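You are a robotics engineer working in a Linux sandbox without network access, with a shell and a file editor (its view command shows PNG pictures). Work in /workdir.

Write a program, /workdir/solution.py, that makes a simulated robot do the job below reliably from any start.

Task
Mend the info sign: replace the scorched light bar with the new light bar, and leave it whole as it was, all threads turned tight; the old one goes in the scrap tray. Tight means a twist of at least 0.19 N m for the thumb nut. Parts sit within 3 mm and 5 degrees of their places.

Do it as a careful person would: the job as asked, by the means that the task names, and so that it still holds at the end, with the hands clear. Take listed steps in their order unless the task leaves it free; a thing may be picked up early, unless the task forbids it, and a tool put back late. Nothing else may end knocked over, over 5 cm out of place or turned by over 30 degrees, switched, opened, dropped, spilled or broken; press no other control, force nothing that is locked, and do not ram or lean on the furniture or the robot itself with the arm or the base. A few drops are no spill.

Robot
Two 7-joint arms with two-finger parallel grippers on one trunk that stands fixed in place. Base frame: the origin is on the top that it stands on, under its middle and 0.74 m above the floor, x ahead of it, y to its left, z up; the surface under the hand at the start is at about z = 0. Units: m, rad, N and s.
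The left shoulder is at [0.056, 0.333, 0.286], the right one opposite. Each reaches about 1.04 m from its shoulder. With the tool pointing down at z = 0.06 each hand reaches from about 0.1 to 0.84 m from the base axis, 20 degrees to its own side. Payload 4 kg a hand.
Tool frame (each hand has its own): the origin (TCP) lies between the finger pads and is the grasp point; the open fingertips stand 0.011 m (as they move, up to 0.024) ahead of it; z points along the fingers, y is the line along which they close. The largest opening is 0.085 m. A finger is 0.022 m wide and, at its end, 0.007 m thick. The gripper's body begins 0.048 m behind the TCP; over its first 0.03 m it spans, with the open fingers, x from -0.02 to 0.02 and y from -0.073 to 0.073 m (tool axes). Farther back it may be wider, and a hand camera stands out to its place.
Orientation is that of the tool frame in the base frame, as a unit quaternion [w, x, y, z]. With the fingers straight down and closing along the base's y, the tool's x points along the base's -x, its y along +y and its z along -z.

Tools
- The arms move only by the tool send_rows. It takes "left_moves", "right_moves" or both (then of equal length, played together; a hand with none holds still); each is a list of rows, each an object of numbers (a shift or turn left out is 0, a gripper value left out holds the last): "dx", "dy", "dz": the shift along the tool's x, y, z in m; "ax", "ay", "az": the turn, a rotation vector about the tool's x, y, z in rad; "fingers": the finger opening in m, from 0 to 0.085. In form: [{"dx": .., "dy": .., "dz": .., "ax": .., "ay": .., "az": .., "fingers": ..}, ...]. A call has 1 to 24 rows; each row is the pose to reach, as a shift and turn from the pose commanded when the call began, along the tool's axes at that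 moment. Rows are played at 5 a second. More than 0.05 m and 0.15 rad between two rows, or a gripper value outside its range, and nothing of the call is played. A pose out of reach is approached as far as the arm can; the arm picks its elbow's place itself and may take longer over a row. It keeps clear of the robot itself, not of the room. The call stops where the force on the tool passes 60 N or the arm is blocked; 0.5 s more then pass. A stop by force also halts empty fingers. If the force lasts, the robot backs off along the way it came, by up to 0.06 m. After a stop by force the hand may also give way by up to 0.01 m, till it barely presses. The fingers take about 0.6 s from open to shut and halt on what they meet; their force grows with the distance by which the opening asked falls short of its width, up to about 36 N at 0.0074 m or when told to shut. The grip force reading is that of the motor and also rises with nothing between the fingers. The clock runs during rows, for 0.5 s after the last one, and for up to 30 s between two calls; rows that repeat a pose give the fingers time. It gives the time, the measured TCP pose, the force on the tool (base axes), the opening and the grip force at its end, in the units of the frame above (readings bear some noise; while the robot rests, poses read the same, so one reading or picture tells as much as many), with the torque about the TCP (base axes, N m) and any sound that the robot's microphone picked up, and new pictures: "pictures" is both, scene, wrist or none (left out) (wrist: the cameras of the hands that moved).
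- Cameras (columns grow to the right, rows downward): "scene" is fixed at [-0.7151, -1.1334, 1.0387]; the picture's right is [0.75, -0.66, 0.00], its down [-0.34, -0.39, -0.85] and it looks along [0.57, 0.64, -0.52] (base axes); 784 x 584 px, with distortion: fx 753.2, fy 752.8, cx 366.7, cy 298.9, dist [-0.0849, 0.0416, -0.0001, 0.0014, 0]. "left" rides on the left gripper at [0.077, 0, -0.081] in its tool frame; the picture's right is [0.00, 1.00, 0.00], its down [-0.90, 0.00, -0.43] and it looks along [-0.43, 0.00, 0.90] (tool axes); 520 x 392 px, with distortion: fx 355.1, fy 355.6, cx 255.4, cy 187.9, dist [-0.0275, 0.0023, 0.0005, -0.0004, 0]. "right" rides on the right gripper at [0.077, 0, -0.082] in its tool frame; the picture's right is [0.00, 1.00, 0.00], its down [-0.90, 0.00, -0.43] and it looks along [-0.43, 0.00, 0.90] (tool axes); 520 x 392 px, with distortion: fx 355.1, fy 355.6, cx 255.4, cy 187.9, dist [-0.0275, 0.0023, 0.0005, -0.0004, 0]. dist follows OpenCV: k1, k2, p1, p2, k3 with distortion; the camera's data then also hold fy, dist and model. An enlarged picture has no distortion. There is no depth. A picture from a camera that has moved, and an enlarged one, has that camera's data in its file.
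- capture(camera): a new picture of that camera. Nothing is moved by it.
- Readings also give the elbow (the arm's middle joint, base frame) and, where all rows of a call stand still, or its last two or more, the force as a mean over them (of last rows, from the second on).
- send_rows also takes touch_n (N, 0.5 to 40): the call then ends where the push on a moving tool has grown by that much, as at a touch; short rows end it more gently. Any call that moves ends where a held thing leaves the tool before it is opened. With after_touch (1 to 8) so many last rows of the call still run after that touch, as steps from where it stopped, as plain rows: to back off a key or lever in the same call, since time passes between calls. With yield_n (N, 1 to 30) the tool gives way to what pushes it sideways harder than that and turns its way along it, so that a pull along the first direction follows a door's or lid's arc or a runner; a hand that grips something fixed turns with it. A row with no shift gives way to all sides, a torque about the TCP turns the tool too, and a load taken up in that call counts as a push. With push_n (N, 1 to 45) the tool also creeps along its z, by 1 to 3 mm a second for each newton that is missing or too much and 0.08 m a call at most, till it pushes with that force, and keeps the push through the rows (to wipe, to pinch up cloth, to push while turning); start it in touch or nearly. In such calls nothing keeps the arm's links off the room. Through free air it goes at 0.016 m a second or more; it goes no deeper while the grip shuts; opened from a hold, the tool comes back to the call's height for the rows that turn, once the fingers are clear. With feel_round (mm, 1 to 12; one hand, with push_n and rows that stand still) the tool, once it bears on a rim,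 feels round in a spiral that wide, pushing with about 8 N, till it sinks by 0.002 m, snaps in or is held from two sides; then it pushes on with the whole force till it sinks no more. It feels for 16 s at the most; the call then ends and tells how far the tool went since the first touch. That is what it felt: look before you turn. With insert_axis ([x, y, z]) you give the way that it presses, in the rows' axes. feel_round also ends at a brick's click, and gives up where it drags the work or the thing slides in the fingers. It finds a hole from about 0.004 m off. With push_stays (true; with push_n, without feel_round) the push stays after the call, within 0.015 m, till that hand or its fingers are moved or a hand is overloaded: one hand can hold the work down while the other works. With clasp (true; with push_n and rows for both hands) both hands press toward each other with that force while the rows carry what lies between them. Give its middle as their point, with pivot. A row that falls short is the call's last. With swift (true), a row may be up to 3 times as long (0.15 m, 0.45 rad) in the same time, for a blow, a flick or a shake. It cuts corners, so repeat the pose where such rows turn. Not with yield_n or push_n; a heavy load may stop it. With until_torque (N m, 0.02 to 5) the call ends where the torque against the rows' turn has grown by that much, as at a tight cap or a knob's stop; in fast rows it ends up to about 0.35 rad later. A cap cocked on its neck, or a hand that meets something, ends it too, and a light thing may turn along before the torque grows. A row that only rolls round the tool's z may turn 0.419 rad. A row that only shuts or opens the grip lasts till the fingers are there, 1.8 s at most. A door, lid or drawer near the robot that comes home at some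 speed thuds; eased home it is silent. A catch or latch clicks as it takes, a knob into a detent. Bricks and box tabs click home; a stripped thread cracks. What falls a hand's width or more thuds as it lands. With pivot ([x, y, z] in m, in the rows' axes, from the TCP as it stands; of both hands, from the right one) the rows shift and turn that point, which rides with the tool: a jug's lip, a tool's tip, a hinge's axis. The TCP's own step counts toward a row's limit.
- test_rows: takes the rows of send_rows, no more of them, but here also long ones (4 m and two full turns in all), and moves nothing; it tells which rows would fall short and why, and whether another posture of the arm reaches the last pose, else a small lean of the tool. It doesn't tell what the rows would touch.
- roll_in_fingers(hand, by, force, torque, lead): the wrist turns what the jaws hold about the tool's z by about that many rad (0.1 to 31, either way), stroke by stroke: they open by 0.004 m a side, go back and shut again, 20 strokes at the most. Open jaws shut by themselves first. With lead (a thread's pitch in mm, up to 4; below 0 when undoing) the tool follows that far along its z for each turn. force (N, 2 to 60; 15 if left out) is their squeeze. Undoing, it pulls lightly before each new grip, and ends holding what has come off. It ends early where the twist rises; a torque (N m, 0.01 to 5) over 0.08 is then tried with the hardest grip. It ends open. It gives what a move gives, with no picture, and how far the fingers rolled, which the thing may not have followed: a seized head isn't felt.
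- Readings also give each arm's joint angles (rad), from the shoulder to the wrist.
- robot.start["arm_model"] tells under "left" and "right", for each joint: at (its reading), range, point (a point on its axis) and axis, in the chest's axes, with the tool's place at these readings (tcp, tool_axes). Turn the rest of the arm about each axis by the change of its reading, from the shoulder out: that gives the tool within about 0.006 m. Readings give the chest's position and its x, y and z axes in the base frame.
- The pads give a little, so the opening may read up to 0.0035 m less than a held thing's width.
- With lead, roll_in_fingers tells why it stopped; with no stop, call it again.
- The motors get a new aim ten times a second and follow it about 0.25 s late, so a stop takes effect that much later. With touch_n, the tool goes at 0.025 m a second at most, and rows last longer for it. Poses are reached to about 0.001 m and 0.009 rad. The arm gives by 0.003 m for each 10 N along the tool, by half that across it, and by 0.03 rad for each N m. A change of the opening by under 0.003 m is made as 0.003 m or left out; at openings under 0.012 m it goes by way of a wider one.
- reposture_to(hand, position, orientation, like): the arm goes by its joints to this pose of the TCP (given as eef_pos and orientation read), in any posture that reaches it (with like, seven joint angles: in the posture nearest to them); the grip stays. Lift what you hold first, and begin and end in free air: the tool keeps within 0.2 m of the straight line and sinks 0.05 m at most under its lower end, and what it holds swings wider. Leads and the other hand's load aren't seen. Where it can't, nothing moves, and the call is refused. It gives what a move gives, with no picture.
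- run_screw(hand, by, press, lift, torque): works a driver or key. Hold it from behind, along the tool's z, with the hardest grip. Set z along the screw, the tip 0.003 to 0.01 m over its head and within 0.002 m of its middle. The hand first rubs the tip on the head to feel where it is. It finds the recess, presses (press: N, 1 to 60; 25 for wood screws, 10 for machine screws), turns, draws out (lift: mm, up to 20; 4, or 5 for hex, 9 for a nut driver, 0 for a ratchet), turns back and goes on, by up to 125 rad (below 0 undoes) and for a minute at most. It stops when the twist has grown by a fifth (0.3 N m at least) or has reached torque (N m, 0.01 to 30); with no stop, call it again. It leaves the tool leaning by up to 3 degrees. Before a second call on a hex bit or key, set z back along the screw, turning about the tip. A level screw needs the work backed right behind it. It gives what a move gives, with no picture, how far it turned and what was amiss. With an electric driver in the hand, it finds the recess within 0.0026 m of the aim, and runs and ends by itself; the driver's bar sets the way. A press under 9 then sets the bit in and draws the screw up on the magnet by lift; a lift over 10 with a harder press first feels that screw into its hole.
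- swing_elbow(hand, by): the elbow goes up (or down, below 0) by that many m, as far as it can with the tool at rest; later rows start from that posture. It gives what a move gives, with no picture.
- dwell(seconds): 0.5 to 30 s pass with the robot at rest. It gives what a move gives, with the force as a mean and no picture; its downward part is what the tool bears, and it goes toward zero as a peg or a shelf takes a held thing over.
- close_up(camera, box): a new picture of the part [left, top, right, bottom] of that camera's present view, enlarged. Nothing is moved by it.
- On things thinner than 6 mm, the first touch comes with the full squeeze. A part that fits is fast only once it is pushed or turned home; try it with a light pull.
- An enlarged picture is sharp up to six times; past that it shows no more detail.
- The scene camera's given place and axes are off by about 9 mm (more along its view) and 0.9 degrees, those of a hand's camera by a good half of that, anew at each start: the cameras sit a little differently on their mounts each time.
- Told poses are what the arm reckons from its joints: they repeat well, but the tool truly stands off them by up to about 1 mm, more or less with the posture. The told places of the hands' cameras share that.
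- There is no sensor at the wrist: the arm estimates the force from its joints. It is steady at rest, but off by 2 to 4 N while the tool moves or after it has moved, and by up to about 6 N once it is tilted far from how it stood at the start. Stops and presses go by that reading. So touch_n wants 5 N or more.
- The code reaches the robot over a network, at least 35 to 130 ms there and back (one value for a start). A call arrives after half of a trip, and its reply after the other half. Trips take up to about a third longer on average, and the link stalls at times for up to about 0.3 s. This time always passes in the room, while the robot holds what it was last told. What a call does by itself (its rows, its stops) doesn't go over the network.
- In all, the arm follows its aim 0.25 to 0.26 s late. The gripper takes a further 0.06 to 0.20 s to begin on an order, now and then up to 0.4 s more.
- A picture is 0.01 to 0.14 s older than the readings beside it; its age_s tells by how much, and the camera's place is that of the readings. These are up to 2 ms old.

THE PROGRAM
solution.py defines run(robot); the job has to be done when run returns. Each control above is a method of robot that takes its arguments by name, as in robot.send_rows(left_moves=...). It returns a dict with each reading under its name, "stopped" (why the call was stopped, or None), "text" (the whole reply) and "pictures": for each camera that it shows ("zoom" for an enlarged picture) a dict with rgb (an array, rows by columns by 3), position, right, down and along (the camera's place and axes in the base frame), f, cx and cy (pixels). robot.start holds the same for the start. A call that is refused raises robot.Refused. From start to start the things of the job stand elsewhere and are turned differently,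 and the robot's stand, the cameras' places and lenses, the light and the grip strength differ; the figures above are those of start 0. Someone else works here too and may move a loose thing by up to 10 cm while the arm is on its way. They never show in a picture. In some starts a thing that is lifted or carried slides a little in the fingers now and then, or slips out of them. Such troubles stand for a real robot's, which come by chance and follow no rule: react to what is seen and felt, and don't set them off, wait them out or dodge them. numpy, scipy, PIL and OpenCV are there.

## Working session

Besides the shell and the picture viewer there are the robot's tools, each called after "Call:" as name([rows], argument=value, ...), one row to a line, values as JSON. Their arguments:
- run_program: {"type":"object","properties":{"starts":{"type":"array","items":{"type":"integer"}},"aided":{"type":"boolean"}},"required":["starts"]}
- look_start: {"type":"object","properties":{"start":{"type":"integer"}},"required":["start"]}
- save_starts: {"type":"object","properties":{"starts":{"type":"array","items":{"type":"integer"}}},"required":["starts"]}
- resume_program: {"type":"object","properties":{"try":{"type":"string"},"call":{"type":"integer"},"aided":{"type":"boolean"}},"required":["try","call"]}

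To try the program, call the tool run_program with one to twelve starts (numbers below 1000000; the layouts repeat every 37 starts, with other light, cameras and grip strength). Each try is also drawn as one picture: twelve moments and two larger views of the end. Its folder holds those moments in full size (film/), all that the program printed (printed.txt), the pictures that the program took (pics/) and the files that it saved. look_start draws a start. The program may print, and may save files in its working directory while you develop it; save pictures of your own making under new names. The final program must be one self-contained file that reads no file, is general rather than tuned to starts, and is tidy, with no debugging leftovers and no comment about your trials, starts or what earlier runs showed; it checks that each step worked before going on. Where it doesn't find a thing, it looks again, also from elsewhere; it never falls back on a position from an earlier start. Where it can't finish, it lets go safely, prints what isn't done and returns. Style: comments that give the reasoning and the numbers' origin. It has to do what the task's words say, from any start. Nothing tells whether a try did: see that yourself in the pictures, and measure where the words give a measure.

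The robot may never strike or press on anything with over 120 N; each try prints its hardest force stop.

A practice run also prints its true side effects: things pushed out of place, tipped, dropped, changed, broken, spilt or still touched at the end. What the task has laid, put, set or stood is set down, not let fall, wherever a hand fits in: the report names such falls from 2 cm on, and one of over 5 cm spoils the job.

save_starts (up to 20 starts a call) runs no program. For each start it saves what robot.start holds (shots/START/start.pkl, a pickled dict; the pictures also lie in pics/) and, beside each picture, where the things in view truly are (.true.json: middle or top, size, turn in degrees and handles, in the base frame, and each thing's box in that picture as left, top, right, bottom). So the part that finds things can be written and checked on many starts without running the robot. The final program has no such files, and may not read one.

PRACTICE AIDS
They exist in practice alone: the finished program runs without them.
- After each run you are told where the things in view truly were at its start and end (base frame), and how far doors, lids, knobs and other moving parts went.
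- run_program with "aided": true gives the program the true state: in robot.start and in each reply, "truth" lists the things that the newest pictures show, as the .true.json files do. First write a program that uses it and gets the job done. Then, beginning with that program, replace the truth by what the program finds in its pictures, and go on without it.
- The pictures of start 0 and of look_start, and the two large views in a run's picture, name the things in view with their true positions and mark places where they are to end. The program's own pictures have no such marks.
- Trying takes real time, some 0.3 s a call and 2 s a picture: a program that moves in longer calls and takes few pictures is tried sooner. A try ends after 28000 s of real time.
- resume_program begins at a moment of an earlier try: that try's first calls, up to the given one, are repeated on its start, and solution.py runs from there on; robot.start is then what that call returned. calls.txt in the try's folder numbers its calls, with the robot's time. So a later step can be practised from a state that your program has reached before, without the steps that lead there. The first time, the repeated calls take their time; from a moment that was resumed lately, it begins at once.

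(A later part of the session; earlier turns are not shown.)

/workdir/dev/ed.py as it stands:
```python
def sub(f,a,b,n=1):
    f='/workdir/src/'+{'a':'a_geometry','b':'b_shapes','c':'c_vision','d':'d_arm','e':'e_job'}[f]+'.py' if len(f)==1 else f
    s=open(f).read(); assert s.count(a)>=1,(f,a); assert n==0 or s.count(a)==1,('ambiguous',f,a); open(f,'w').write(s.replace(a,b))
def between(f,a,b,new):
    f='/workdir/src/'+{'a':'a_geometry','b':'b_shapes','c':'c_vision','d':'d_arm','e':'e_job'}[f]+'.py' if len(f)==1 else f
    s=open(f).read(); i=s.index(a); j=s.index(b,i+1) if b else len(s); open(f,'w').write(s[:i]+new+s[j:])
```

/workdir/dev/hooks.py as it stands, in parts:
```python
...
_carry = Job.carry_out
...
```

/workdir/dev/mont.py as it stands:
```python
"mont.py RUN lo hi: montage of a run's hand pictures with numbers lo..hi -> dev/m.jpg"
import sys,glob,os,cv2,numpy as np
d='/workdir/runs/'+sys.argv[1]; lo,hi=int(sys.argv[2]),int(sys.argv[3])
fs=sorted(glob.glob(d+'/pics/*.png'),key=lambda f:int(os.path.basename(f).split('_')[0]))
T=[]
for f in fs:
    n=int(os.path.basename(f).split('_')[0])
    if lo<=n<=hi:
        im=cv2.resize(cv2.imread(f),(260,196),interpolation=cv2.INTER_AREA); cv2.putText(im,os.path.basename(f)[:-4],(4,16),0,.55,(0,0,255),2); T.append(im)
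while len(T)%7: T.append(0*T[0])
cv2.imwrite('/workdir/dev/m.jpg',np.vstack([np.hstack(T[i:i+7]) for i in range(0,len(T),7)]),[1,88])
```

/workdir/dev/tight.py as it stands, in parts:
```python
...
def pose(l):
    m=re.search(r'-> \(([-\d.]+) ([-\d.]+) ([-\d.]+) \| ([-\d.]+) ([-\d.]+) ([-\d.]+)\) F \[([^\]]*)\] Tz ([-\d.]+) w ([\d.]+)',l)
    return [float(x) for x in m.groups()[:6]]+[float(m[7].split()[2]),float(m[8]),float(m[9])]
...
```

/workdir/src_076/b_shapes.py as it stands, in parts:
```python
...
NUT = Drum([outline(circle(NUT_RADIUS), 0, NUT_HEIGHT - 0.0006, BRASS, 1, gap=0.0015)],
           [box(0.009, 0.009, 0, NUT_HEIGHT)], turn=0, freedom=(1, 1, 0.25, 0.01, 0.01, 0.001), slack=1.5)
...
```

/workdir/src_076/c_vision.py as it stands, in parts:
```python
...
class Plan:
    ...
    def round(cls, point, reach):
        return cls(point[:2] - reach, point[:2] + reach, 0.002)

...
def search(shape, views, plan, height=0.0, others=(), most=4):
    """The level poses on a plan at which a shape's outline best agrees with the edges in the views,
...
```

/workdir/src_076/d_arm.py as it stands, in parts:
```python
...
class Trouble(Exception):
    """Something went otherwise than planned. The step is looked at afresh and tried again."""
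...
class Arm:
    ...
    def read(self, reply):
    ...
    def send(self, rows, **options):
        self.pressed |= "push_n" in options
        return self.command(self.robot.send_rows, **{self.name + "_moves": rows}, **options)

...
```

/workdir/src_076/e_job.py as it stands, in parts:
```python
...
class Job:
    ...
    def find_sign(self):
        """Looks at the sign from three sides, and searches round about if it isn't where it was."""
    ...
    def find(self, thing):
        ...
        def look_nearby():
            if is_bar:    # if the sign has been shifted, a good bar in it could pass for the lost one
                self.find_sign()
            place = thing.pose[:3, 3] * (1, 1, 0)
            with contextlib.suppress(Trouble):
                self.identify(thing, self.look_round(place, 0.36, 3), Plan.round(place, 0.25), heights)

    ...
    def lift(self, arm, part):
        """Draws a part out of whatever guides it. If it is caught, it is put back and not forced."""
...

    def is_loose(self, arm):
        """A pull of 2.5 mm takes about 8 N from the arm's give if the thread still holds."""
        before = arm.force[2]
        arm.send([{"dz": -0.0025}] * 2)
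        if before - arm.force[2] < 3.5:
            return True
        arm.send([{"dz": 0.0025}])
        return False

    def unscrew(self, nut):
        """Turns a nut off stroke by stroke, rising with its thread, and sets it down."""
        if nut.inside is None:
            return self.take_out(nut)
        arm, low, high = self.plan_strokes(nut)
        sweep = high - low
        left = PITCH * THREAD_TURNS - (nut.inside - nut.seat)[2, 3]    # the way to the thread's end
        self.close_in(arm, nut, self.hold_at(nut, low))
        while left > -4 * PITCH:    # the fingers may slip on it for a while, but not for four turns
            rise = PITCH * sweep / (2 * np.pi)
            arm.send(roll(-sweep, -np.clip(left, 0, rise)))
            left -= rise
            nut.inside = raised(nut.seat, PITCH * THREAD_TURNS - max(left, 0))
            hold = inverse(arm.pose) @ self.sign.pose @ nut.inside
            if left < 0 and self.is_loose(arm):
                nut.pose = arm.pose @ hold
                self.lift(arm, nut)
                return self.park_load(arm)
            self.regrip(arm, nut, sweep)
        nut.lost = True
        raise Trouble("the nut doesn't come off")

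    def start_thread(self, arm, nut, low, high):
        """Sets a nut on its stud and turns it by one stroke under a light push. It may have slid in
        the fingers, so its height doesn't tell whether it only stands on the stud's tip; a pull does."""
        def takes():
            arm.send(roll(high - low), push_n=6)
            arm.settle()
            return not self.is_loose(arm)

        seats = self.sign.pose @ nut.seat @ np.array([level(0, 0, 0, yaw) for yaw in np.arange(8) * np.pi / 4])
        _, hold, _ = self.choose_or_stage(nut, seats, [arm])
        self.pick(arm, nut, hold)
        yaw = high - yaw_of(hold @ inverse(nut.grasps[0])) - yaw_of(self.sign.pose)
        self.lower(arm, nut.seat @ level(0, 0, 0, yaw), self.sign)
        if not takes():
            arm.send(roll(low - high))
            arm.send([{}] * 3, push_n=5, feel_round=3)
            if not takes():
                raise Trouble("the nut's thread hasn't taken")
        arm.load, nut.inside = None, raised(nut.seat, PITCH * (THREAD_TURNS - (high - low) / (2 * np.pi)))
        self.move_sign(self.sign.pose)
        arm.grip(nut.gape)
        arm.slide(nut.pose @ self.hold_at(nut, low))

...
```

View /workdir/dev/m.jpg

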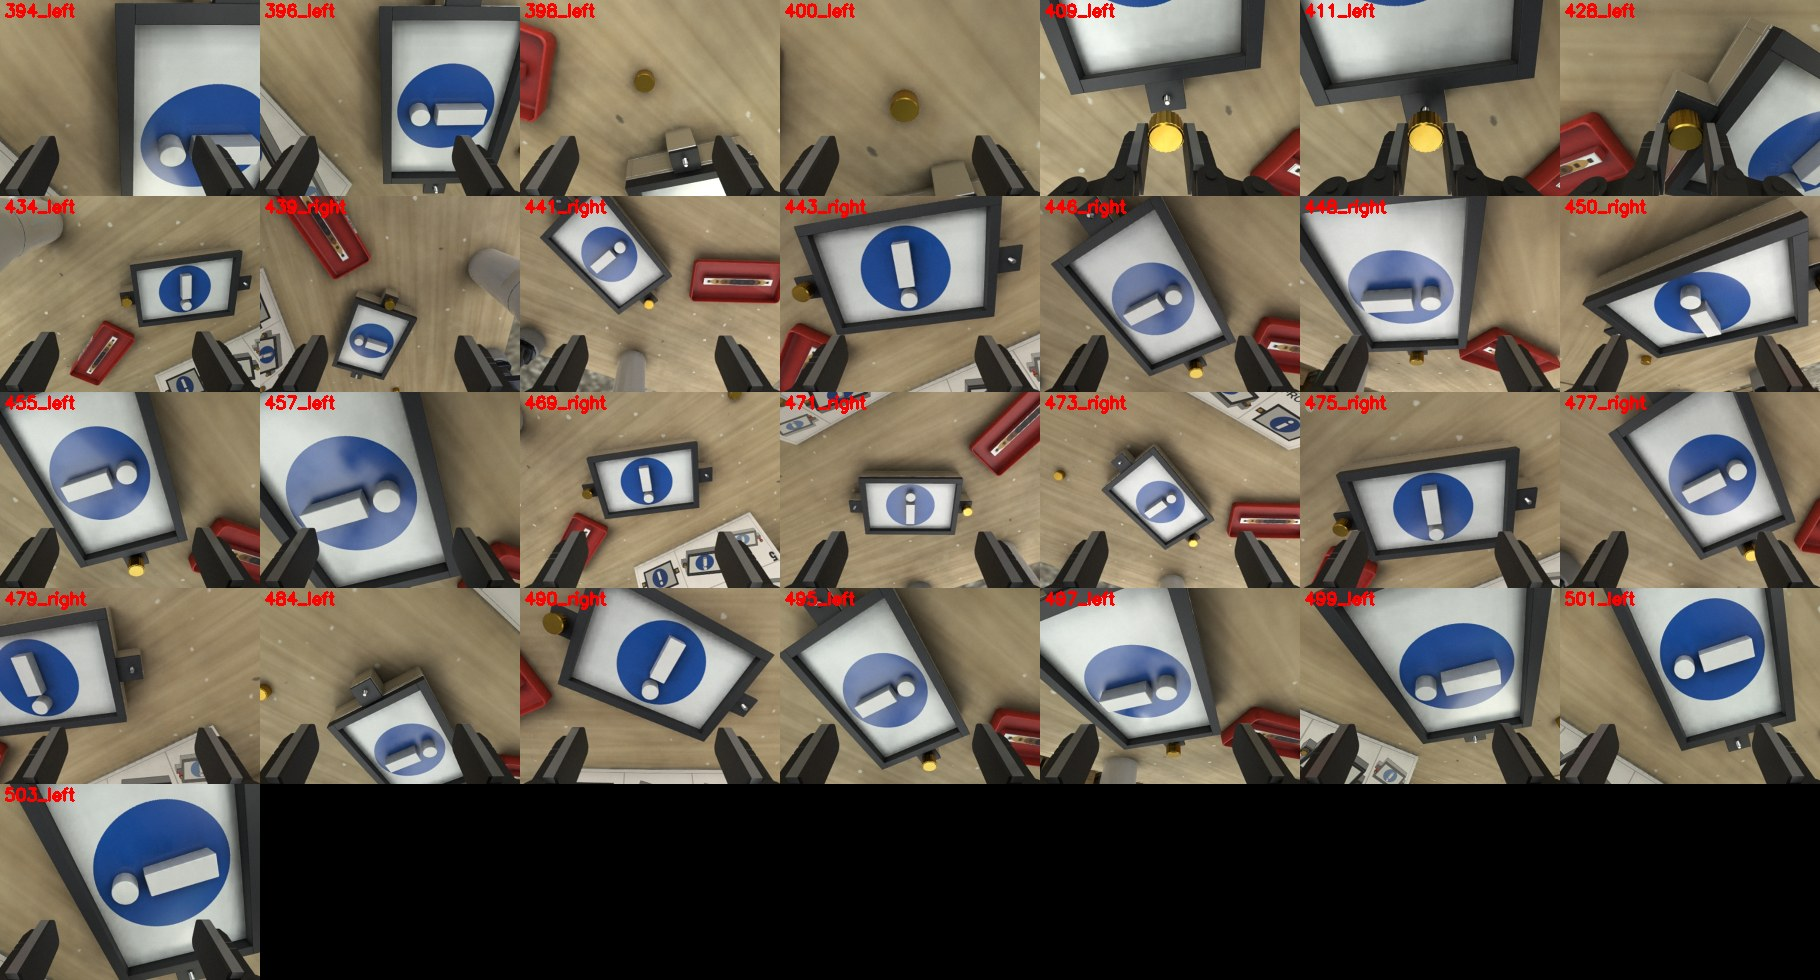

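```bash
cd /workdir; cat > dev/x21.py <<'EOF'
import glob,re,numpy as np
rows=[]
def parse(l):
    m=re.search(r'-> \(([-\d.]+) ([-\d.]+) ([-\d.]+) .*F \[(.*?)\] Tz ([-\d.]+) w ([\d.]+)',l)
    return m and (float(m[3]),float(m[4].split()[2]),float(m[6]))
for f in sorted(glob.glob('/workdir/runs/*/log.txt')):
    if int(f.split('/')[-2][:3])<40: continue
    L=open(f).read().split('\n'); ctx=''
    for i,l in enumerate(L):
        if '== unscrew' in l: ctx='off'
        if '== start_thread' in l: ctx='on'
        if '== is_loose' in l:
            b=next(parse(x) for x in L[i-1::-1] if parse(x)); a=parse(L[i+1])
            if not a or "2x{'dz': -0.0025}" not in L[i+1]: continue
            rows.append((ctx,b[1],a[1],b[1]-a[1],a[0]-b[0],f.split('/')[-2],l.split()[0]))
for c in ('off','on'):
    R=sorted([r for r in rows if r[0]==c],key=lambda r:r[3]); print(c,len(R))
    print(np.histogram([r[3] for r in R],np.arange(-3,13))[0])
    for lo,hi in ((-9,3.5),(3.5,99)):
        d=[r[4] for r in R if lo<=r[3]<hi]
        if d: print('  diff',lo,hi,'n',len(d),'rise',np.percentile(d,[0,5,50,95,100]).round(1),'after',np.percentile([r[2] for r in R if lo<=r[3]<hi],[0,5,50,95,100]).round(1))
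    for r in R:
        if 2<r[3]<5 or (c=='on' and r[3]<3.5): print('   %s before %.1f after %.1f diff %.1f rise %.1f %s %s'%r)
EOF
python dev/x21.py
```

```text
off 226
[ 0  9 22 54 63 34 24  7  6  0  3  3  0  0  0]
  diff -9 3.5 n 199 rise [0.2 1.2 1.9 2.7 3.4] after [-4.  -2.8 -0.8  1.1  2.8]
  diff 3.5 99 n 27 rise [0.  0.  0.5 2.1 2.1] after [-10.5  -8.1  -2.7  -0.2   1.3]
   off before 0.2 after -1.9 diff 2.1 rise 1.8 058_start117 124
   off before 1.5 after -0.6 diff 2.1 rise 1.4 063_start220 101
   off before 0.5 after -1.6 diff 2.1 rise 2.1 064_start238 143
   off before 0.1 after -2.1 diff 2.2 rise 2.5 046_start63 374
   off before 0.7 after -1.5 diff 2.2 rise 2.1 061_start165 93
   off before 1.0 after -1.2 diff 2.2 rise 1.4 064_start240 147
   off before 1.0 after -1.2 diff 2.2 rise 1.6 072_start255 138
   off before 0.7 after -1.5 diff 2.2 rise 2.2 075_start272 101
   off before -0.2 after -2.5 diff 2.3 rise 2.3 040_start8 641
   off before 0.7 after -1.6 diff 2.3 rise 1.6 045_start61 140
   off before -1.1 after -3.4 diff 2.3 rise 3.0 045_start63 138
   off before 2.0 after -0.3 diff 2.3 rise 2.0 064_start236 93
   off before -0.6 after -2.9 diff 2.3 rise 1.3 072_start254 98
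   off before 2.9 after 0.6 diff 2.3 rise 0.9 075_start271 88
   off before 0.7 after -1.6 diff 2.3 rise 1.3 075_start274 95
   off before 1.9 after -0.5 diff 2.4 rise 2.0 046_start63 656
   off before 1.9 after -0.5 diff 2.4 rise 2.0 072_start255 185
   off before -0.9 after -3.4 diff 2.5 rise 2.0 063_start228 153
   off before 1.0 after -1.5 diff 2.5 rise 1.0 074_start268 100
   off before 1.7 after -0.9 diff 2.6 rise 2.1 045_start65 147
   off before 2.2 after -0.4 diff 2.6 rise 3.0 072_start249 136
   off before 0.6 after -2.0 diff 2.6 rise 1.3 072_start252 149
   off before 0.2 after -2.5 diff 2.7 rise 2.0 059_start116 118
   off before 0.5 after -2.3 diff 2.8 rise 1.9 045_start64 101
   off before 2.8 after 0.0 diff 2.8 rise 0.2 063_start228 109
   off before 1.0 after -1.8 diff 2.8 rise 2.7 063_start231 101
   off before 0.1 after -2.8 diff 2.9 rise 1.5 040_start8 92
   off before 0.4 after -2.5 diff 2.9 rise 2.2 040_start8 496
   off before 2.5 after -0.4 diff 2.9 rise 1.6 075_start277 105
   off before 2.2 after -0.8 diff 3.0 rise 1.7 058_start117 172
   off before 3.0 after 0.0 diff 3.0 rise 1.7 064_start233 136
   off before 3.5 after 0.5 diff 3.0 rise 1.1 072_start244 134
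   off before 1.6 after -1.4 diff 3.0 rise 1.5 074_start274 94
   off before 3.9 after 0.8 diff 3.1 rise 1.6 044_start53 141
   off before 0.4 after -2.7 diff 3.1 rise 1.5 072_start248 93
   off before 1.1 after -2.0 diff 3.1 rise 1.7 072_start250 101
   off before 2.9 after -0.2 diff 3.1 rise 0.7 074_start271 89
   off before 4.9 after 1.7 diff 3.2 rise 2.0 045_start72 102
   off before 0.5 after -2.8 diff 3.3 rise 2.2 040_start25 132
   off before 0.8 after -2.5 diff 3.3 rise 1.5 045_start66 103
   off before 1.4 after -1.9 diff 3.3 rise 1.9 045_start71 103
   off before 1.9 after -1.4 diff 3.3 rise 1.2 074_start278 95
   off before 3.1 after -0.2 diff 3.3 rise 2.2 044_start44 143
   off before 3.4 after 0.0 diff 3.4 rise 1.4 045_start65 103
   off before -0.6 after -4.0 diff 3.4 rise 2.5 072_start252 101
   off before 2.6 after -0.9 diff 3.5 rise 1.7 045_start67 98
   off before 2.8 after -0.7 diff 3.5 rise 1.7 063_start225 96
   off before 3.4 after -0.2 diff 3.6 rise 1.1 045_start67 146
   off before 2.1 after -1.7 diff 3.8 rise 0.5 045_start63 92
   off before 2.4 after -1.4 diff 3.8 rise 1.8 072_start252 145
   off before 0.2 after -3.6 diff 3.8 rise 2.1 072_start252 97
   off before 3.3 after -0.6 diff 3.9 rise 1.9 045_start67 150
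   off before 2.1 after -1.8 diff 3.9 rise 1.2 074_start269 90
   off before 3.1 after -0.9 diff 4.0 rise 1.6 063_start230 90
   off before 0.6 after -3.5 diff 4.1 rise 0.5 058_start117 120
   off before 3.2 after -0.9 diff 4.1 rise 2.1 042_start25 87
   off before 3.0 after -1.3 diff 4.3 rise 2.0 042_start25 135
   off before 4.2 after -0.3 diff 4.5 rise 1.7 058_start117 168
   off before -0.8 after -5.7 diff 4.9 rise 0.0 040_start8 777
   off before 2.9 after -2.0 diff 4.9 rise 0.0 072_start255 177
on 72
[ 0  1  0  0  3  1  0  4  7 11 12 18 14  1  0]
  diff -9 3.5 n 5 rise [2.5 2.5 2.7 2.7 2.7] after [-2.7 -2.5 -1.2  0.1  0.2]
  diff 3.5 99 n 67 rise [0.  0.  0.  0.1 0.1] after [-11.2 -10.1  -6.7  -4.   -2.4]
   on before -1.4 after 0.2 diff -1.6 rise 2.5 058_start116 451
   on before -1.1 after -2.7 diff 1.6 rise 2.7 046_start63 351
   on before 0.0 after -1.8 diff 1.8 rise 2.7 046_start63 575
   on before 1.6 after -0.2 diff 1.8 rise 2.6 046_start63 633
   on before 1.1 after -1.2 diff 2.3 rise 2.7 046_start63 409
   on before 0.3 after -4.3 diff 4.6 rise 0.0 045_start70 413
   on before 0.7 after -4.1 diff 4.8 rise 0.0 044_start44 357
   on before 2.5 after -2.4 diff 4.9 rise 0.0 044_start47 362
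   on before 0.0 after -4.9 diff 4.9 rise 0.0 045_start63 352
```

```bash
cd /workdir; python - <<'EOF'
import sys; sys.path.insert(0,'/workdir/dev')
from ed import *
between('e','    def is_loose(self, arm):','    def unscrew','''    def is_loose(self, arm):
        """The hand follows a pull of 2.5 mm to within 1 mm or so, but not at all if the thread holds.
        That tells more than the pull's 8 N do, which are read with an error of up to 4 N."""
        before = arm.pose[2, 3]
        arm.send([{"dz": -0.0025}] * 2)
        if arm.pose[2, 3] - before > 0.0008:
            return True
        arm.send([{"dz": 0.0025}])
        return False

''')
sub('e','''            if not takes():
                raise Trouble("the nut's thread hasn't taken")
''','''            if not takes():
                self.lift(arm, nut)
                raise Trouble("the nut's thread hasn't taken")
''')
sub('e','''            if is_bar:    # if the sign has been shifted, a good bar in it could pass for the lost one
                self.find_sign()
''','''            if is_bar or thing.shape is NUT:    # in a shifted sign, a good bar or the dot would pass for it
                self.find_sign()
''')
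EOF
grep -n capture runs/076_start290/calls.txt | wc -l; python dev/mont.py 076_start290 270 385
```

```text
102
```

View /workdir/dev/m.jpg

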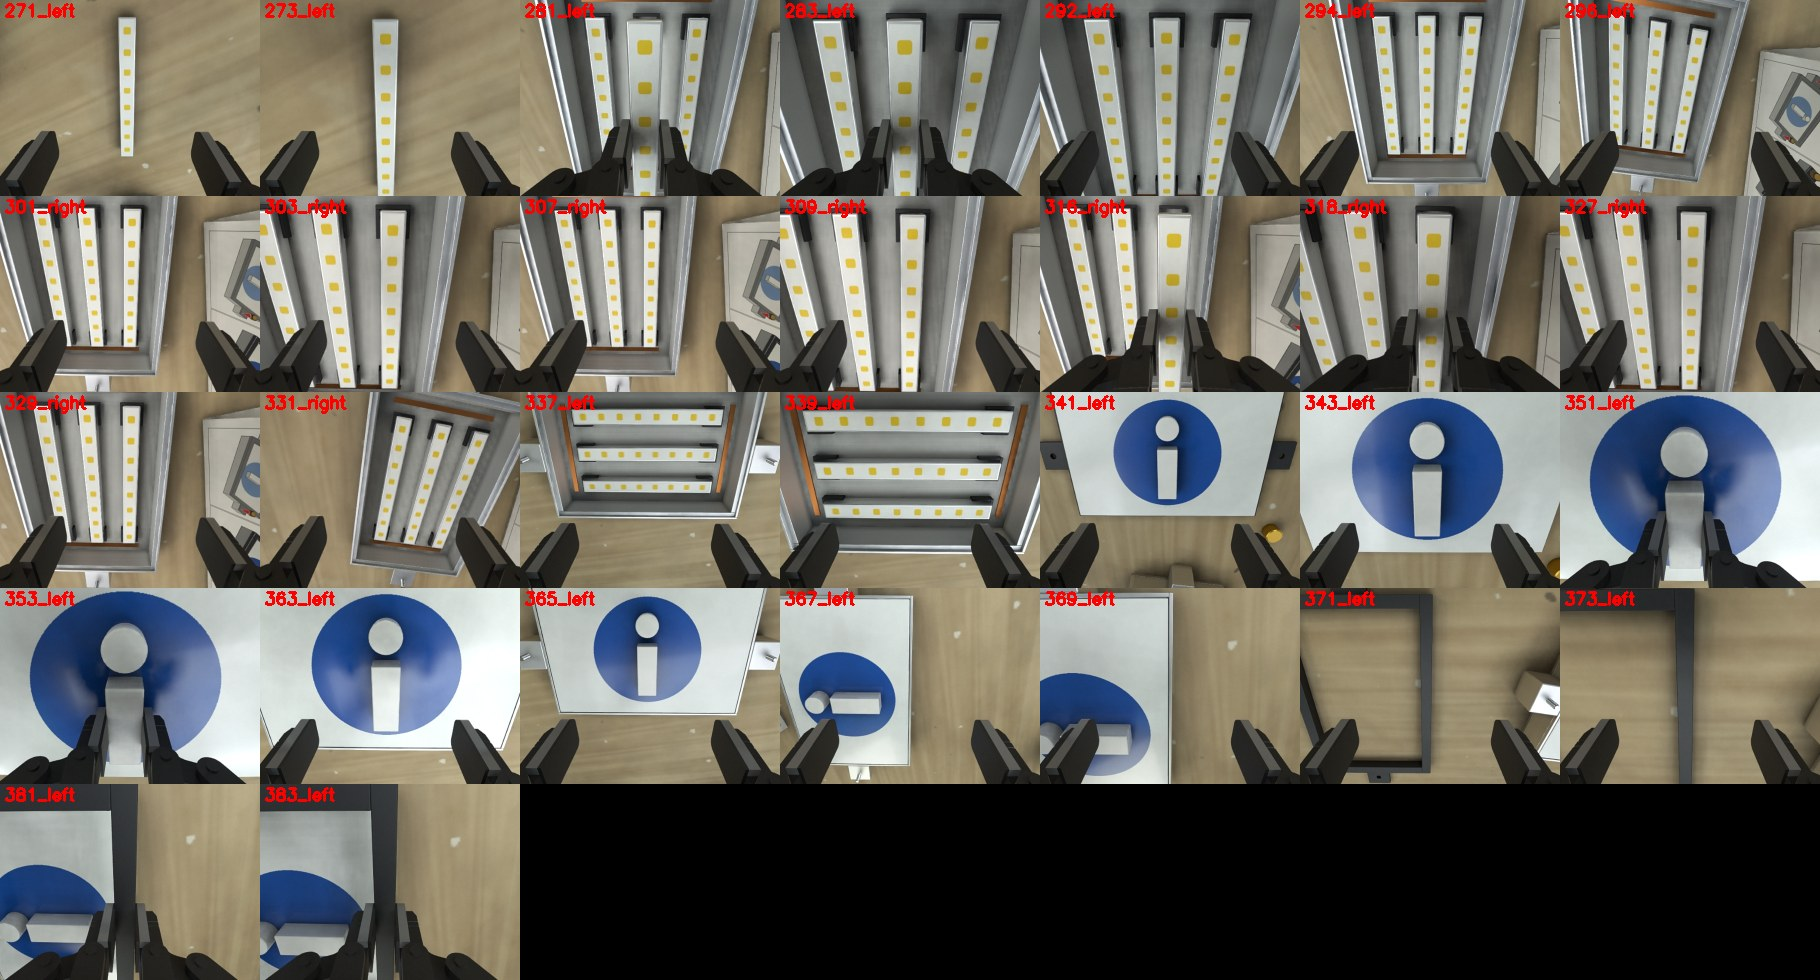

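```bash
cd /workdir; cat > dev/exp_loose.py <<'EOF'
# pretend twice that a threaded nut is loose
real = job.is_loose; lies = [2]
def is_loose(arm, real=real, lies=lies):
    r = real(arm)
    if lies[0] > 0: lies[0] -= 1; print('  lie; really', r); return True
    return r
job.is_loose = is_loose
print('result', _carry(job, functools.partial(job.screw_on, job.nuts[0])))
EOF
AT=4 EXP=dev/exp_loose.py python dev/build.py dev 3
```

```text
2197 lines
```

Call:
run_program(starts=[285,268,269,272,274,277], aided=true)

```text
start 285: the program ran to its end; ended at 952 s after 383 calls; force stops 0; side effects: none; picture: runs/077_start285/film.png
truly, at the start (base frame, m): sign housing middle [0.42, -0.046, 0.027], turned -119.0 degrees; new light bar middle [0.251, -0.373, 0.008], turned 135.0 degrees; sign face middle [0.42, -0.046, 0.047], turned -119.0 degrees; sign frame middle [0.42, -0.046, 0.047], turned -119.0 degrees; thumb nut middle [0.49, 0.081, 0.053], turned -119.0 degrees; thumb nut middle [0.35, -0.173, 0.053], turned -119.0 degrees; scrap top [0.449, -0.463, 0.004], turned -66.0 degrees; scrap tray middle [0.449, -0.463, 0.014], turned -66.0 degrees; repair leaflet middle [0.735, -0.164, 0.133], turned -90.0 degrees
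truly, at the end (base frame, m): sign housing middle [0.419, -0.045, 0.027], turned -119.0 degrees; new light bar middle [0.251, -0.373, 0.008], turned 135.0 degrees; sign face middle [0.419, -0.045, 0.047], turned -119.0 degrees; sign frame middle [0.419, -0.045, 0.047], turned -119.0 degrees; thumb nut middle [0.49, 0.081, 0.053], turned -119.0 degrees; thumb nut middle [0.348, -0.172, 0.053], turned 95.0 degrees; scrap top [0.449, -0.463, 0.004], turned -66.0 degrees; scrap tray middle [0.449, -0.463, 0.014], turned -66.0 degrees; repair leaflet middle [0.735, -0.164, 0.133], turned -90.0 degrees
Setback: the thumb nut slipped out of the fingers.
Setback: the fingers didn't close on the thumb nut.
  lie; really False
  lie; really False
Setback: the thumb nut is caught on something.
A thumb nut is tight: it bore 0.72 N m.
result True
The sign is mended.

start 268: the program ran to its end; ended at 652 s after 263 calls; force stops 0; side effects: none; picture: runs/077_start268/film.png
truly, at the start (base frame, m): sign housing middle [0.342, 0.19, 0.027], turned -25.0 degrees; new light bar middle [0.232, -0.197, 0.008], turned 117.0 degrees; sign face middle [0.342, 0.19, 0.047], turned -25.0 degrees; sign frame middle [0.342, 0.19, 0.047], turned -25.0 degrees; thumb nut middle [0.211, 0.253, 0.053], turned -25.0 degrees; thumb nut middle [0.473, 0.128, 0.053], turned -25.0 degrees; scrap top [0.456, -0.216, 0.004], turned 148.0 degrees; scrap tray middle [0.456, -0.216, 0.014], turned 148.0 degrees; repair leaflet middle [0.727, 0.14, 0.133], turned -92.0 degrees
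truly, at the end (base frame, m): sign housing middle [0.342, 0.189, 0.027], turned -26.0 degrees; new light bar middle [0.232, -0.197, 0.008], turned 117.0 degrees; sign face middle [0.342, 0.189, 0.047], turned -26.0 degrees; sign frame middle [0.342, 0.189, 0.047], turned -26.0 degrees; thumb nut middle [0.211, 0.252, 0.053], turned -26.0 degrees; thumb nut middle [0.472, 0.125, 0.053], turned -13.0 degrees; scrap top [0.456, -0.216, 0.004], turned 148.0 degrees; repair leaflet middle [0.727, 0.14, 0.133], turned -92.0 degrees; scrap tray middle [0.456, -0.216, 0.014], turned 148.0 degrees
  lie; really False
  lie; really False
Setback: the thumb nut is caught on something.
A thumb nut is tight: it bore 0.55 N m.
result True
The sign is mended.

start 269: the program ran to its end; ended at 633 s after 260 calls; force stops 0; side effects: none; picture: runs/077_start269/film.png
truly, at the start (base frame, m): sign housing middle [0.288, -0.102, 0.027], turned -51.0 degrees; sign face middle [0.288, -0.102, 0.047], turned -51.0 degrees; sign frame middle [0.288, -0.102, 0.047], turned -51.0 degrees; thumb nut middle [0.198, 0.012, 0.053], turned -51.0 degrees; thumb nut middle [0.379, -0.215, 0.053], turned -51.0 degrees; scrap top [0.386, -0.525, 0.004], turned 108.0 degrees; repair leaflet middle [0.644, -0.242, 0.133], turned -94.0 degrees; scrap tray middle [0.386, -0.525, 0.014], turned 108.0 degrees
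truly, at the end (base frame, m): sign housing middle [0.288, -0.102, 0.027], turned -51.0 degrees; new light bar middle [0.155, -0.609, 0.008], turned -70.0 degrees; sign face middle [0.288, -0.102, 0.047], turned -51.0 degrees; sign frame middle [0.288, -0.102, 0.047], turned -51.0 degrees; thumb nut middle [0.198, 0.012, 0.053], turned -51.0 degrees; thumb nut middle [0.379, -0.215, 0.053], turned 10.0 degrees; scrap top [0.386, -0.525, 0.004], turned 108.0 degrees; repair leaflet middle [0.644, -0.242, 0.133], turned -94.0 degrees; scrap tray middle [0.386, -0.525, 0.014], turned 108.0 degrees
  lie; really False
  lie; really False
Setback: the thumb nut is caught on something.
A thumb nut is tight: it bore 0.53 N m.
result True
The sign is mended.

start 272: the program ran to its end; ended at 618 s after 261 calls; force stops 0; side effects: none; picture: runs/077_start272/film.png
truly, at the start (base frame, m): sign housing middle [0.296, 0.168, 0.027], turned -126.0 degrees; new light bar middle [0.197, -0.233, 0.008], turned 104.0 degrees; sign face middle [0.296, 0.168, 0.047], turned -126.0 degrees; sign frame middle [0.296, 0.168, 0.047], turned -126.0 degrees; thumb nut middle [0.382, 0.285, 0.053], turned -126.0 degrees; thumb nut middle [0.211, 0.051, 0.053], turned -126.0 degrees; scrap top [0.354, -0.24, 0.004], turned -122.0 degrees; repair leaflet middle [0.68, -0.029, 0.133], turned -76.0 degrees; scrap tray middle [0.354, -0.24, 0.014], turned -122.0 degrees
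truly, at the end (base frame, m): sign housing middle [0.296, 0.167, 0.027], turned -126.0 degrees; new light bar middle [0.197, -0.233, 0.008], turned 104.0 degrees; sign face middle [0.296, 0.167, 0.047], turned -126.0 degrees; sign frame middle [0.296, 0.167, 0.047], turned -126.0 degrees; thumb nut middle [0.382, 0.284, 0.053], turned -126.0 degrees; thumb nut middle [0.21, 0.05, 0.053], turned 162.0 degrees; scrap top [0.354, -0.24, 0.004], turned -122.0 degrees; scrap tray middle [0.354, -0.24, 0.014], turned -122.0 degrees
  lie; really True
  lie; really False
Setback: the thumb nut is caught on something.
A thumb nut is tight: it bore 0.62 N m.
result True
The sign is mended.

start 274: the program ran to its end; ended at 609 s after 264 calls; force stops 0; side effects: none; picture: runs/077_start274/film.png
truly, at the start (base frame, m): sign housing middle [0.257, -0.05, 0.027], turned -121.0 degrees; new light bar middle [0.147, -0.626, 0.008], turned -47.0 degrees; sign face middle [0.257, -0.05, 0.047], turned -121.0 degrees; sign frame middle [0.257, -0.05, 0.047], turned -121.0 degrees; thumb nut middle [0.331, 0.075, 0.053], turned -121.0 degrees; thumb nut middle [0.183, -0.175, 0.053], turned -121.0 degrees; scrap top [0.266, -0.346, 0.004], turned -177.0 degrees; repair leaflet middle [0.57, -0.174, 0.133], turned -78.0 degrees; scrap tray middle [0.266, -0.346, 0.014], turned -177.0 degrees
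truly, at the end (base frame, m): sign housing middle [0.256, -0.05, 0.027], turned -121.0 degrees; new light bar middle [0.147, -0.626, 0.008], turned -47.0 degrees; sign face middle [0.256, -0.05, 0.047], turned -121.0 degrees; sign frame middle [0.256, -0.05, 0.047], turned -121.0 degrees; thumb nut middle [0.181, -0.174, 0.053], turned -166.0 degrees; scrap top [0.266, -0.346, 0.004], turned -177.0 degrees; scrap tray middle [0.266, -0.346, 0.014], turned -177.0 degrees; repair leaflet middle [0.57, -0.174, 0.133], turned -78.0 degrees
  lie; really False
  lie; really False
Setback: the thumb nut is caught on something.
A thumb nut is tight: it bore 0.59 N m.
result True
The sign is mended.

start 277: the program ran to its end; ended at 628 s after 286 calls; force stops 0; side effects: none; picture: runs/077_start277/film.png
truly, at the start (base frame, m): sign housing middle [0.245, -0.098, 0.027], turned -107.0 degrees; new light bar middle [0.31, -0.34, 0.008], turned -165.0 degrees; sign face middle [0.245, -0.098, 0.047], turned -107.0 degrees; sign frame middle [0.245, -0.098, 0.047], turned -107.0 degrees; thumb nut middle [0.287, 0.041, 0.053], turned -107.0 degrees; thumb nut middle [0.203, -0.237, 0.053], turned -107.0 degrees; scrap top [0.313, -0.479, 0.004], turned -10.0 degrees; repair leaflet middle [0.607, -0.233, 0.133], turned -83.0 degrees; scrap tray middle [0.313, -0.479, 0.014], turned -10.0 degrees
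truly, at the end (base frame, m): sign housing middle [0.244, -0.099, 0.027], turned -107.0 degrees; new light bar middle [0.31, -0.34, 0.008], turned -165.0 degrees; sign face middle [0.244, -0.099, 0.047], turned -107.0 degrees; sign frame middle [0.244, -0.099, 0.047], turned -107.0 degrees; thumb nut middle [0.286, 0.04, 0.053], turned -107.0 degrees; thumb nut middle [0.202, -0.238, 0.053], turned 176.0 degrees; scrap top [0.313, -0.479, 0.004], turned -10.0 degrees; scrap tray middle [0.313, -0.479, 0.014], turned -10.0 degrees; repair leaflet middle [0.607, -0.233, 0.133], turned -83.0 degrees
  lie; really False
  lie; really False
Setback: the thumb nut is caught on something.
A thumb nut is tight: it bore 0.42 N m.
result True
The sign is mended.
```

```bash
cd /workdir; python dev/build.py final; n=$(grep -n "TROUBLE the thumb nut slipped" runs/077_start285/log.txt | head -1 | cut -d: -f1); sed -n "$((n-6)),$((n+95))p" runs/077_start285/log.txt | grep -v " repo " | cut -c1-230; sed -i 's/if int(f.split(.\/.)\[-2\]\[:3\])<40/if int(f.split("\/")[-2][:3])<77/; s/if 2<r\[3\]<5 or .*: print/if r[4]<1.3: print/' dev/x21.py; python dev/x21.py
```

```text
2037 lines
  96  303.6 == park_load left
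  96  303.6 == put_down left 
  96  303.6 == lower left  
  97  304.6     L send 1x{'dz': -0.0146}  -> (349.6 -171.6 119.5 | 0.10 -0.05 -127.90) F [ 0.1 -1.5 -4.2] Tz 0.19 w 0.0248 q [ 1.51  0.97  1.    1.29 -0.81  1.3  -1.42]  
  98  306.7     L swin  {'by': 0.3} -> (350.1 -172.0 118.7 | 0.10 -0.05 -127.90) F [ 0.1 -0.5 -1.3] Tz 0.17 w 0.0248 q [ 1.23  0.82  0.36  1.28 -0.3   1.1  -1.75]  TEXT ['left hand out of reach, approached as far as the arm can: r
  99  308.3 TROUBLE the thumb nut slipped out of the fingers
 100  309.8     L send 1x{'fingers': 0.008}  -> (328.1 -233.8 116.5 | -0.74 0.64 -138.67) F [ 2.2 -0.2 -3. ] Tz 0.25 w 0.008 q [ 1.19  0.92  0.14  1.02 -0.12  1.22 -1.78]  
 101  311.3     L send 1x{'fingers': 0.085}  -> (328.1 -233.8 116.4 | -0.74 0.64 -138.67) F [ 2.2 -0.3 -3. ] Tz 0.25 w 0.0852 q [ 1.19  0.92  0.14  1.02 -0.12  1.22 -1.78]  
 101  311.3 == find thumb nut
 101  311.3 == find_sign
 104  319.6     R swin  {'by': 0.3} -> (200.0 -619.5 450.0 | 0.19 0.31 99.82) F [ 0.8 -1.  -3.3] Tz -0.12 w 0.0852 q [-0.66  0.01  0.47  1.39 -0.    1.74 -0.27]  TEXT ['right hand out of reach, approached as far as the arm can: ro
 114  346.1 measure sign (419.8 -44.9 -1.2 | -0.12 0.00 -118.53) d [-0.12 -0.19 -1.22 -0.12  0.    0.47] s0.81 n485 fits 1 TRUE [419. -45.] z0 y-119.0 t0
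 122  367.8 == identify thumb nut   
 122  367.8 guesses (338.3 -239.2 8.3 | 0.00 0.00 0.00) s0.73 n165 (392.7 -14.3 34.2 | -0.00 0.00 -0.00) s0.69 n70 (340.1 -44.1 33.2 | -0.00 0.00 -0.00) s0.59 n41 (469.0 -99.4 32.8 | -0.00 -0.00 0.00) s0.44 n57
 130  388.9 top_brightness 0.99 [-0.62  0.79  0.01]
 130  388.9 top_brightness 0.01 [ 0.62 -0.79 -0.01]
 130  388.9 recognise_nut (343.7 -247.2 11.9 | -57.29 -0.00 38.20) tilt 89 z-axis [-0.62  0.79  0.01] s1.00 n110 TRUE [ 339. -240.] z-5 y39.0 t90
 130  388.9 == turn_nut thumb nut
 130  388.9 == choose thumb nut  
 130  388.9    choose = 0.8527 left (-0.0 15.5 15.8 | 0.00 -28.65 -90.00) (280.0 -250.0 8.0 | 57.30 -0.00 -150.00)
 130  388.9 == close_in left thumb nut 
 136  409.9     L send 2x{'dx': 0.0322, 'dy': 0.0006, 'dz': 0.0566, 'ax': -0.0014, 'ay': 0.003, 'az': -0.0025}  -> (329.9 -228.2 62.9 | 0.02 -28.44 -51.80) F [ 2.  -0.5 -0.3] Tz 0.07 w 0.0852 q [1.25 0.76 0.09 1.77 0.64 0.13 2.24]
 138  411.2     L send 1x{'fingers': 0.037}  -> (330.3 -228.7 62.9 | 0.02 -28.44 -51.80) F [ 1.8  0.3 -0.5] Tz 0.04 w 0.0376 q [1.25 0.76 0.09 1.77 0.64 0.14 2.24]  
 139  413.5     L send 1x{'dx': 0.0178, 'dy': -0.001, 'dz': 0.0297, 'ax': 0.0002, 'ay': -0.0041, 'az': -0.0002} {'touch_n': 8} -> (328.7 -229.0 31.2 | 0.09 -28.52 -51.91) F [-0.7 -0.8  1.6] Tz 0.2 w 0.0376 q [1.3  0.83 0.17 1.78 0
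 140  414.8     L send 1x{'fingers': 0.0}  -> (329.0 -229.2 32.3 | 0.07 -28.53 -51.80) F [ 0.9 -1.6  1.8] Tz 0.15 w 0.024 q [1.3  0.83 0.17 1.78 0.64 0.05 2.19]  
 140  414.8 == lift left thumb nut
 141  416.0     L send 1x{'dx': -0.008, 'dz': -0.0139} {'touch_n': 8} -> (328.9 -228.2 47.6 | 0.09 -28.52 -51.91) F [ 2.1 -0.3 -2.1] Tz -0.01 w 0.024 q [1.28 0.8  0.13 1.78 0.65 0.1  2.2 ]  
 141  416.0 == lower left 
 142  417.1     L send 2x{'dx': -0.0347, 'dy': 0.0001, 'dz': -0.0605}  -> (328.7 -228.3 117.4 | 0.06 -28.74 -51.80) F [ 1.  -0.6 -0.9] Tz 0.08 w 0.024 q [ 1.17  0.66 -0.04  1.74  0.65  0.28  2.27]  
 147  430.2     L send 2x{'dx': -0.0566, 'dy': -0.0002, 'dz': 0.0324, 'ax': 0.0024, 'ay': -0.0002, 'az': 0.0013} {'touch_n': 8} -> (270.5 -232.7 34.6 | 0.23 49.72 119.94) F [-0.2  1.5  0.5] Tz 0.05 w 0.024 q [ 1.33  1.03 -0.01  2.
 149  433.0     L send 14x{'dx': -0.0229, 'dy': -0.0001, 'dz': 0.0131} {'touch_n': 6} -> (271.3 -232.5 22.4 | 0.23 49.72 119.94) F [ 1.3 -1.   2.2] Tz 0.07 w 0.024 q [ 1.32  1.07 -0.01  2.17 -0.27 -1.15 -0.02] STOP stopped in row 
 149  433.0    lower = -0.0008
 149  433.0 == let_go left 
 150  434.0     L send 1x{'fingers': 0.037}  -> (271.2 -232.5 22.2 | 0.14 49.69 119.94) F [ 1.4 -1.1  1.6] Tz 0.07 w 0.0376 q [ 1.32  1.07 -0.01  2.17 -0.27 -1.15 -0.02]  
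 151  434.8     L send 1x{'dx': 0.0304, 'dy': 0.0001, 'dz': -0.0174}  -> (270.2 -232.6 57.2 | 0.14 49.69 119.94) F [ 1.6  0.2 -1.2] Tz -0.23 w 0.0376 q [ 1.32  0.96 -0.02  2.2  -0.28 -1.08  0.  ]  
 152  436.1     L send 1x{'fingers': 0.085}  -> (270.4 -232.7 57.4 | -0.27 49.66 120.00) F [ 1.9  0.4 -1.9] Tz -0.31 w 0.0852 q [ 1.33  0.96 -0.01  2.2  -0.31 -1.07  0.01]  
 154  437.4     L send 2x{'dx': 0.0563, 'dy': -0.0003, 'dz': -0.0324}  -> (270.6 -232.4 122.4 | -0.36 49.63 120.00) F [0.4 0.7 0.3] Tz 0.04 w 0.0852 q [ 1.34  0.77 -0.01  2.22 -0.34 -0.91  0.07]  
 155  437.4    let_go =  
 155  437.4 == find thumb nut
 155  437.4 == find_sign
 170  477.3 measure sign (419.0 -44.3 -1.2 | -0.02 -0.20 -118.77) d [-0.09 -0.99 -1.15 -0.02 -0.2  -0.25] s0.81 n1468 fits 1 TRUE [419. -45.] z0 y-119.0 t0
 178  498.3 == identify thumb nut   
 178  498.3 guesses (281.0 -248.3 2.9 | 0.00 -0.00 0.00) s0.88 n165 (462.5 -105.9 37.0 | -0.00 0.00 -0.00) s0.43 n61 (475.6 -89.9 41.9 | -0.00 -0.00 -0.00) s0.41 n58 (237.8 -330.7 22.0 | 0.00 -0.00 -0.00) s0.19 n165
 195  543.9 top_brightness 0.99 [-0. -0.  1.]
 195  543.9 top_brightness 0.70 [ 0.  0. -1.]
 195  543.9 recognise_nut (282.0 -250.4 -0.3 | 0.00 -0.00 0.00) tilt 0 z-axis [-0. -0.  1.] s1.00 n110 TRUE [ 282. -250.] z0 y164.0 t0
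off 13
[0 1 0 6 4 0 2 0 0 0 0 0 0 0 0]
  diff -9 3.5 n 12 rise [0.9 1.1 1.9 2.6 2.6] after [-2.4 -2.1 -1.   0.7  1.2]
  diff 3.5 99 n 1 rise [0.8 0.8 0.8 0.8 0.8] after [-2.4 -2.4 -2.4 -2.4 -2.4]
   off before -0.1 after -0.6 diff 0.5 rise 1.2 077_start269 183
   off before 1.1 after 0.3 diff 0.8 rise 1.3 077_start277 105
   off before 0.2 after -0.6 diff 0.8 rise 0.9 077_start277 197
   off before -0.5 after -1.8 diff 1.3 rise 1.3 077_start274 181
   off before 1.4 after -2.4 diff 3.8 rise 0.8 077_start269 179
on 18
[0 0 0 1 0 0 0 0 3 0 9 4 1 0 0]
  diff -9 3.5 n 1 rise [2.6 2.6 2.6 2.6 2.6] after [-0.9 -0.9 -0.9 -0.9 -0.9]
  diff 3.5 99 n 17 rise [0.  0.  0.  0.1 0.1] after [-9.8 -9.7 -8.1 -5.2 -4.8]
   on before -0.2 after -5.3 diff 5.1 rise 0.0 077_start269 131
   on before -0.3 after -5.5 diff 5.2 rise 0.0 077_start269 125
   on before -1.4 after -6.9 diff 5.5 rise 0.0 077_start274 135
   on before -0.9 after -8.1 diff 7.2 rise 0.0 077_start269 218
   on before 1.0 after -6.4 diff 7.4 rise 0.0 077_start277 146
   on before -1.1 after -8.5 diff 7.4 rise 0.0 077_start285 252
   on before 1.2 after -6.3 diff 7.5 rise 0.1 077_start277 140
   on before -2.1 after -9.7 diff 7.6 rise 0.0 077_start285 341
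   on before -2.2 after -9.8 diff 7.6 rise 0.0 077_start285 258
   on before -0.4 after -8.1 diff 7.7 rise 0.1 077_start274 129
   on before -1.7 after -9.5 diff 7.8 rise 0.0 077_start274 216
   on before 3.1 after -4.8 diff 7.9 rise 0.0 077_start277 232
   on before -0.4 after -8.6 diff 8.2 rise 0.0 077_start268 141
   on before -0.4 after -8.7 diff 8.3 rise 0.1 077_start268 221
   on before 0.6 after -7.9 diff 8.5 rise 0.0 077_start268 135
   on before -0.8 after -9.7 diff 8.9 rise 0.0 077_start272 142
   on before -0.1 after -9.3 diff 9.2 rise 0.0 077_start272 219
```

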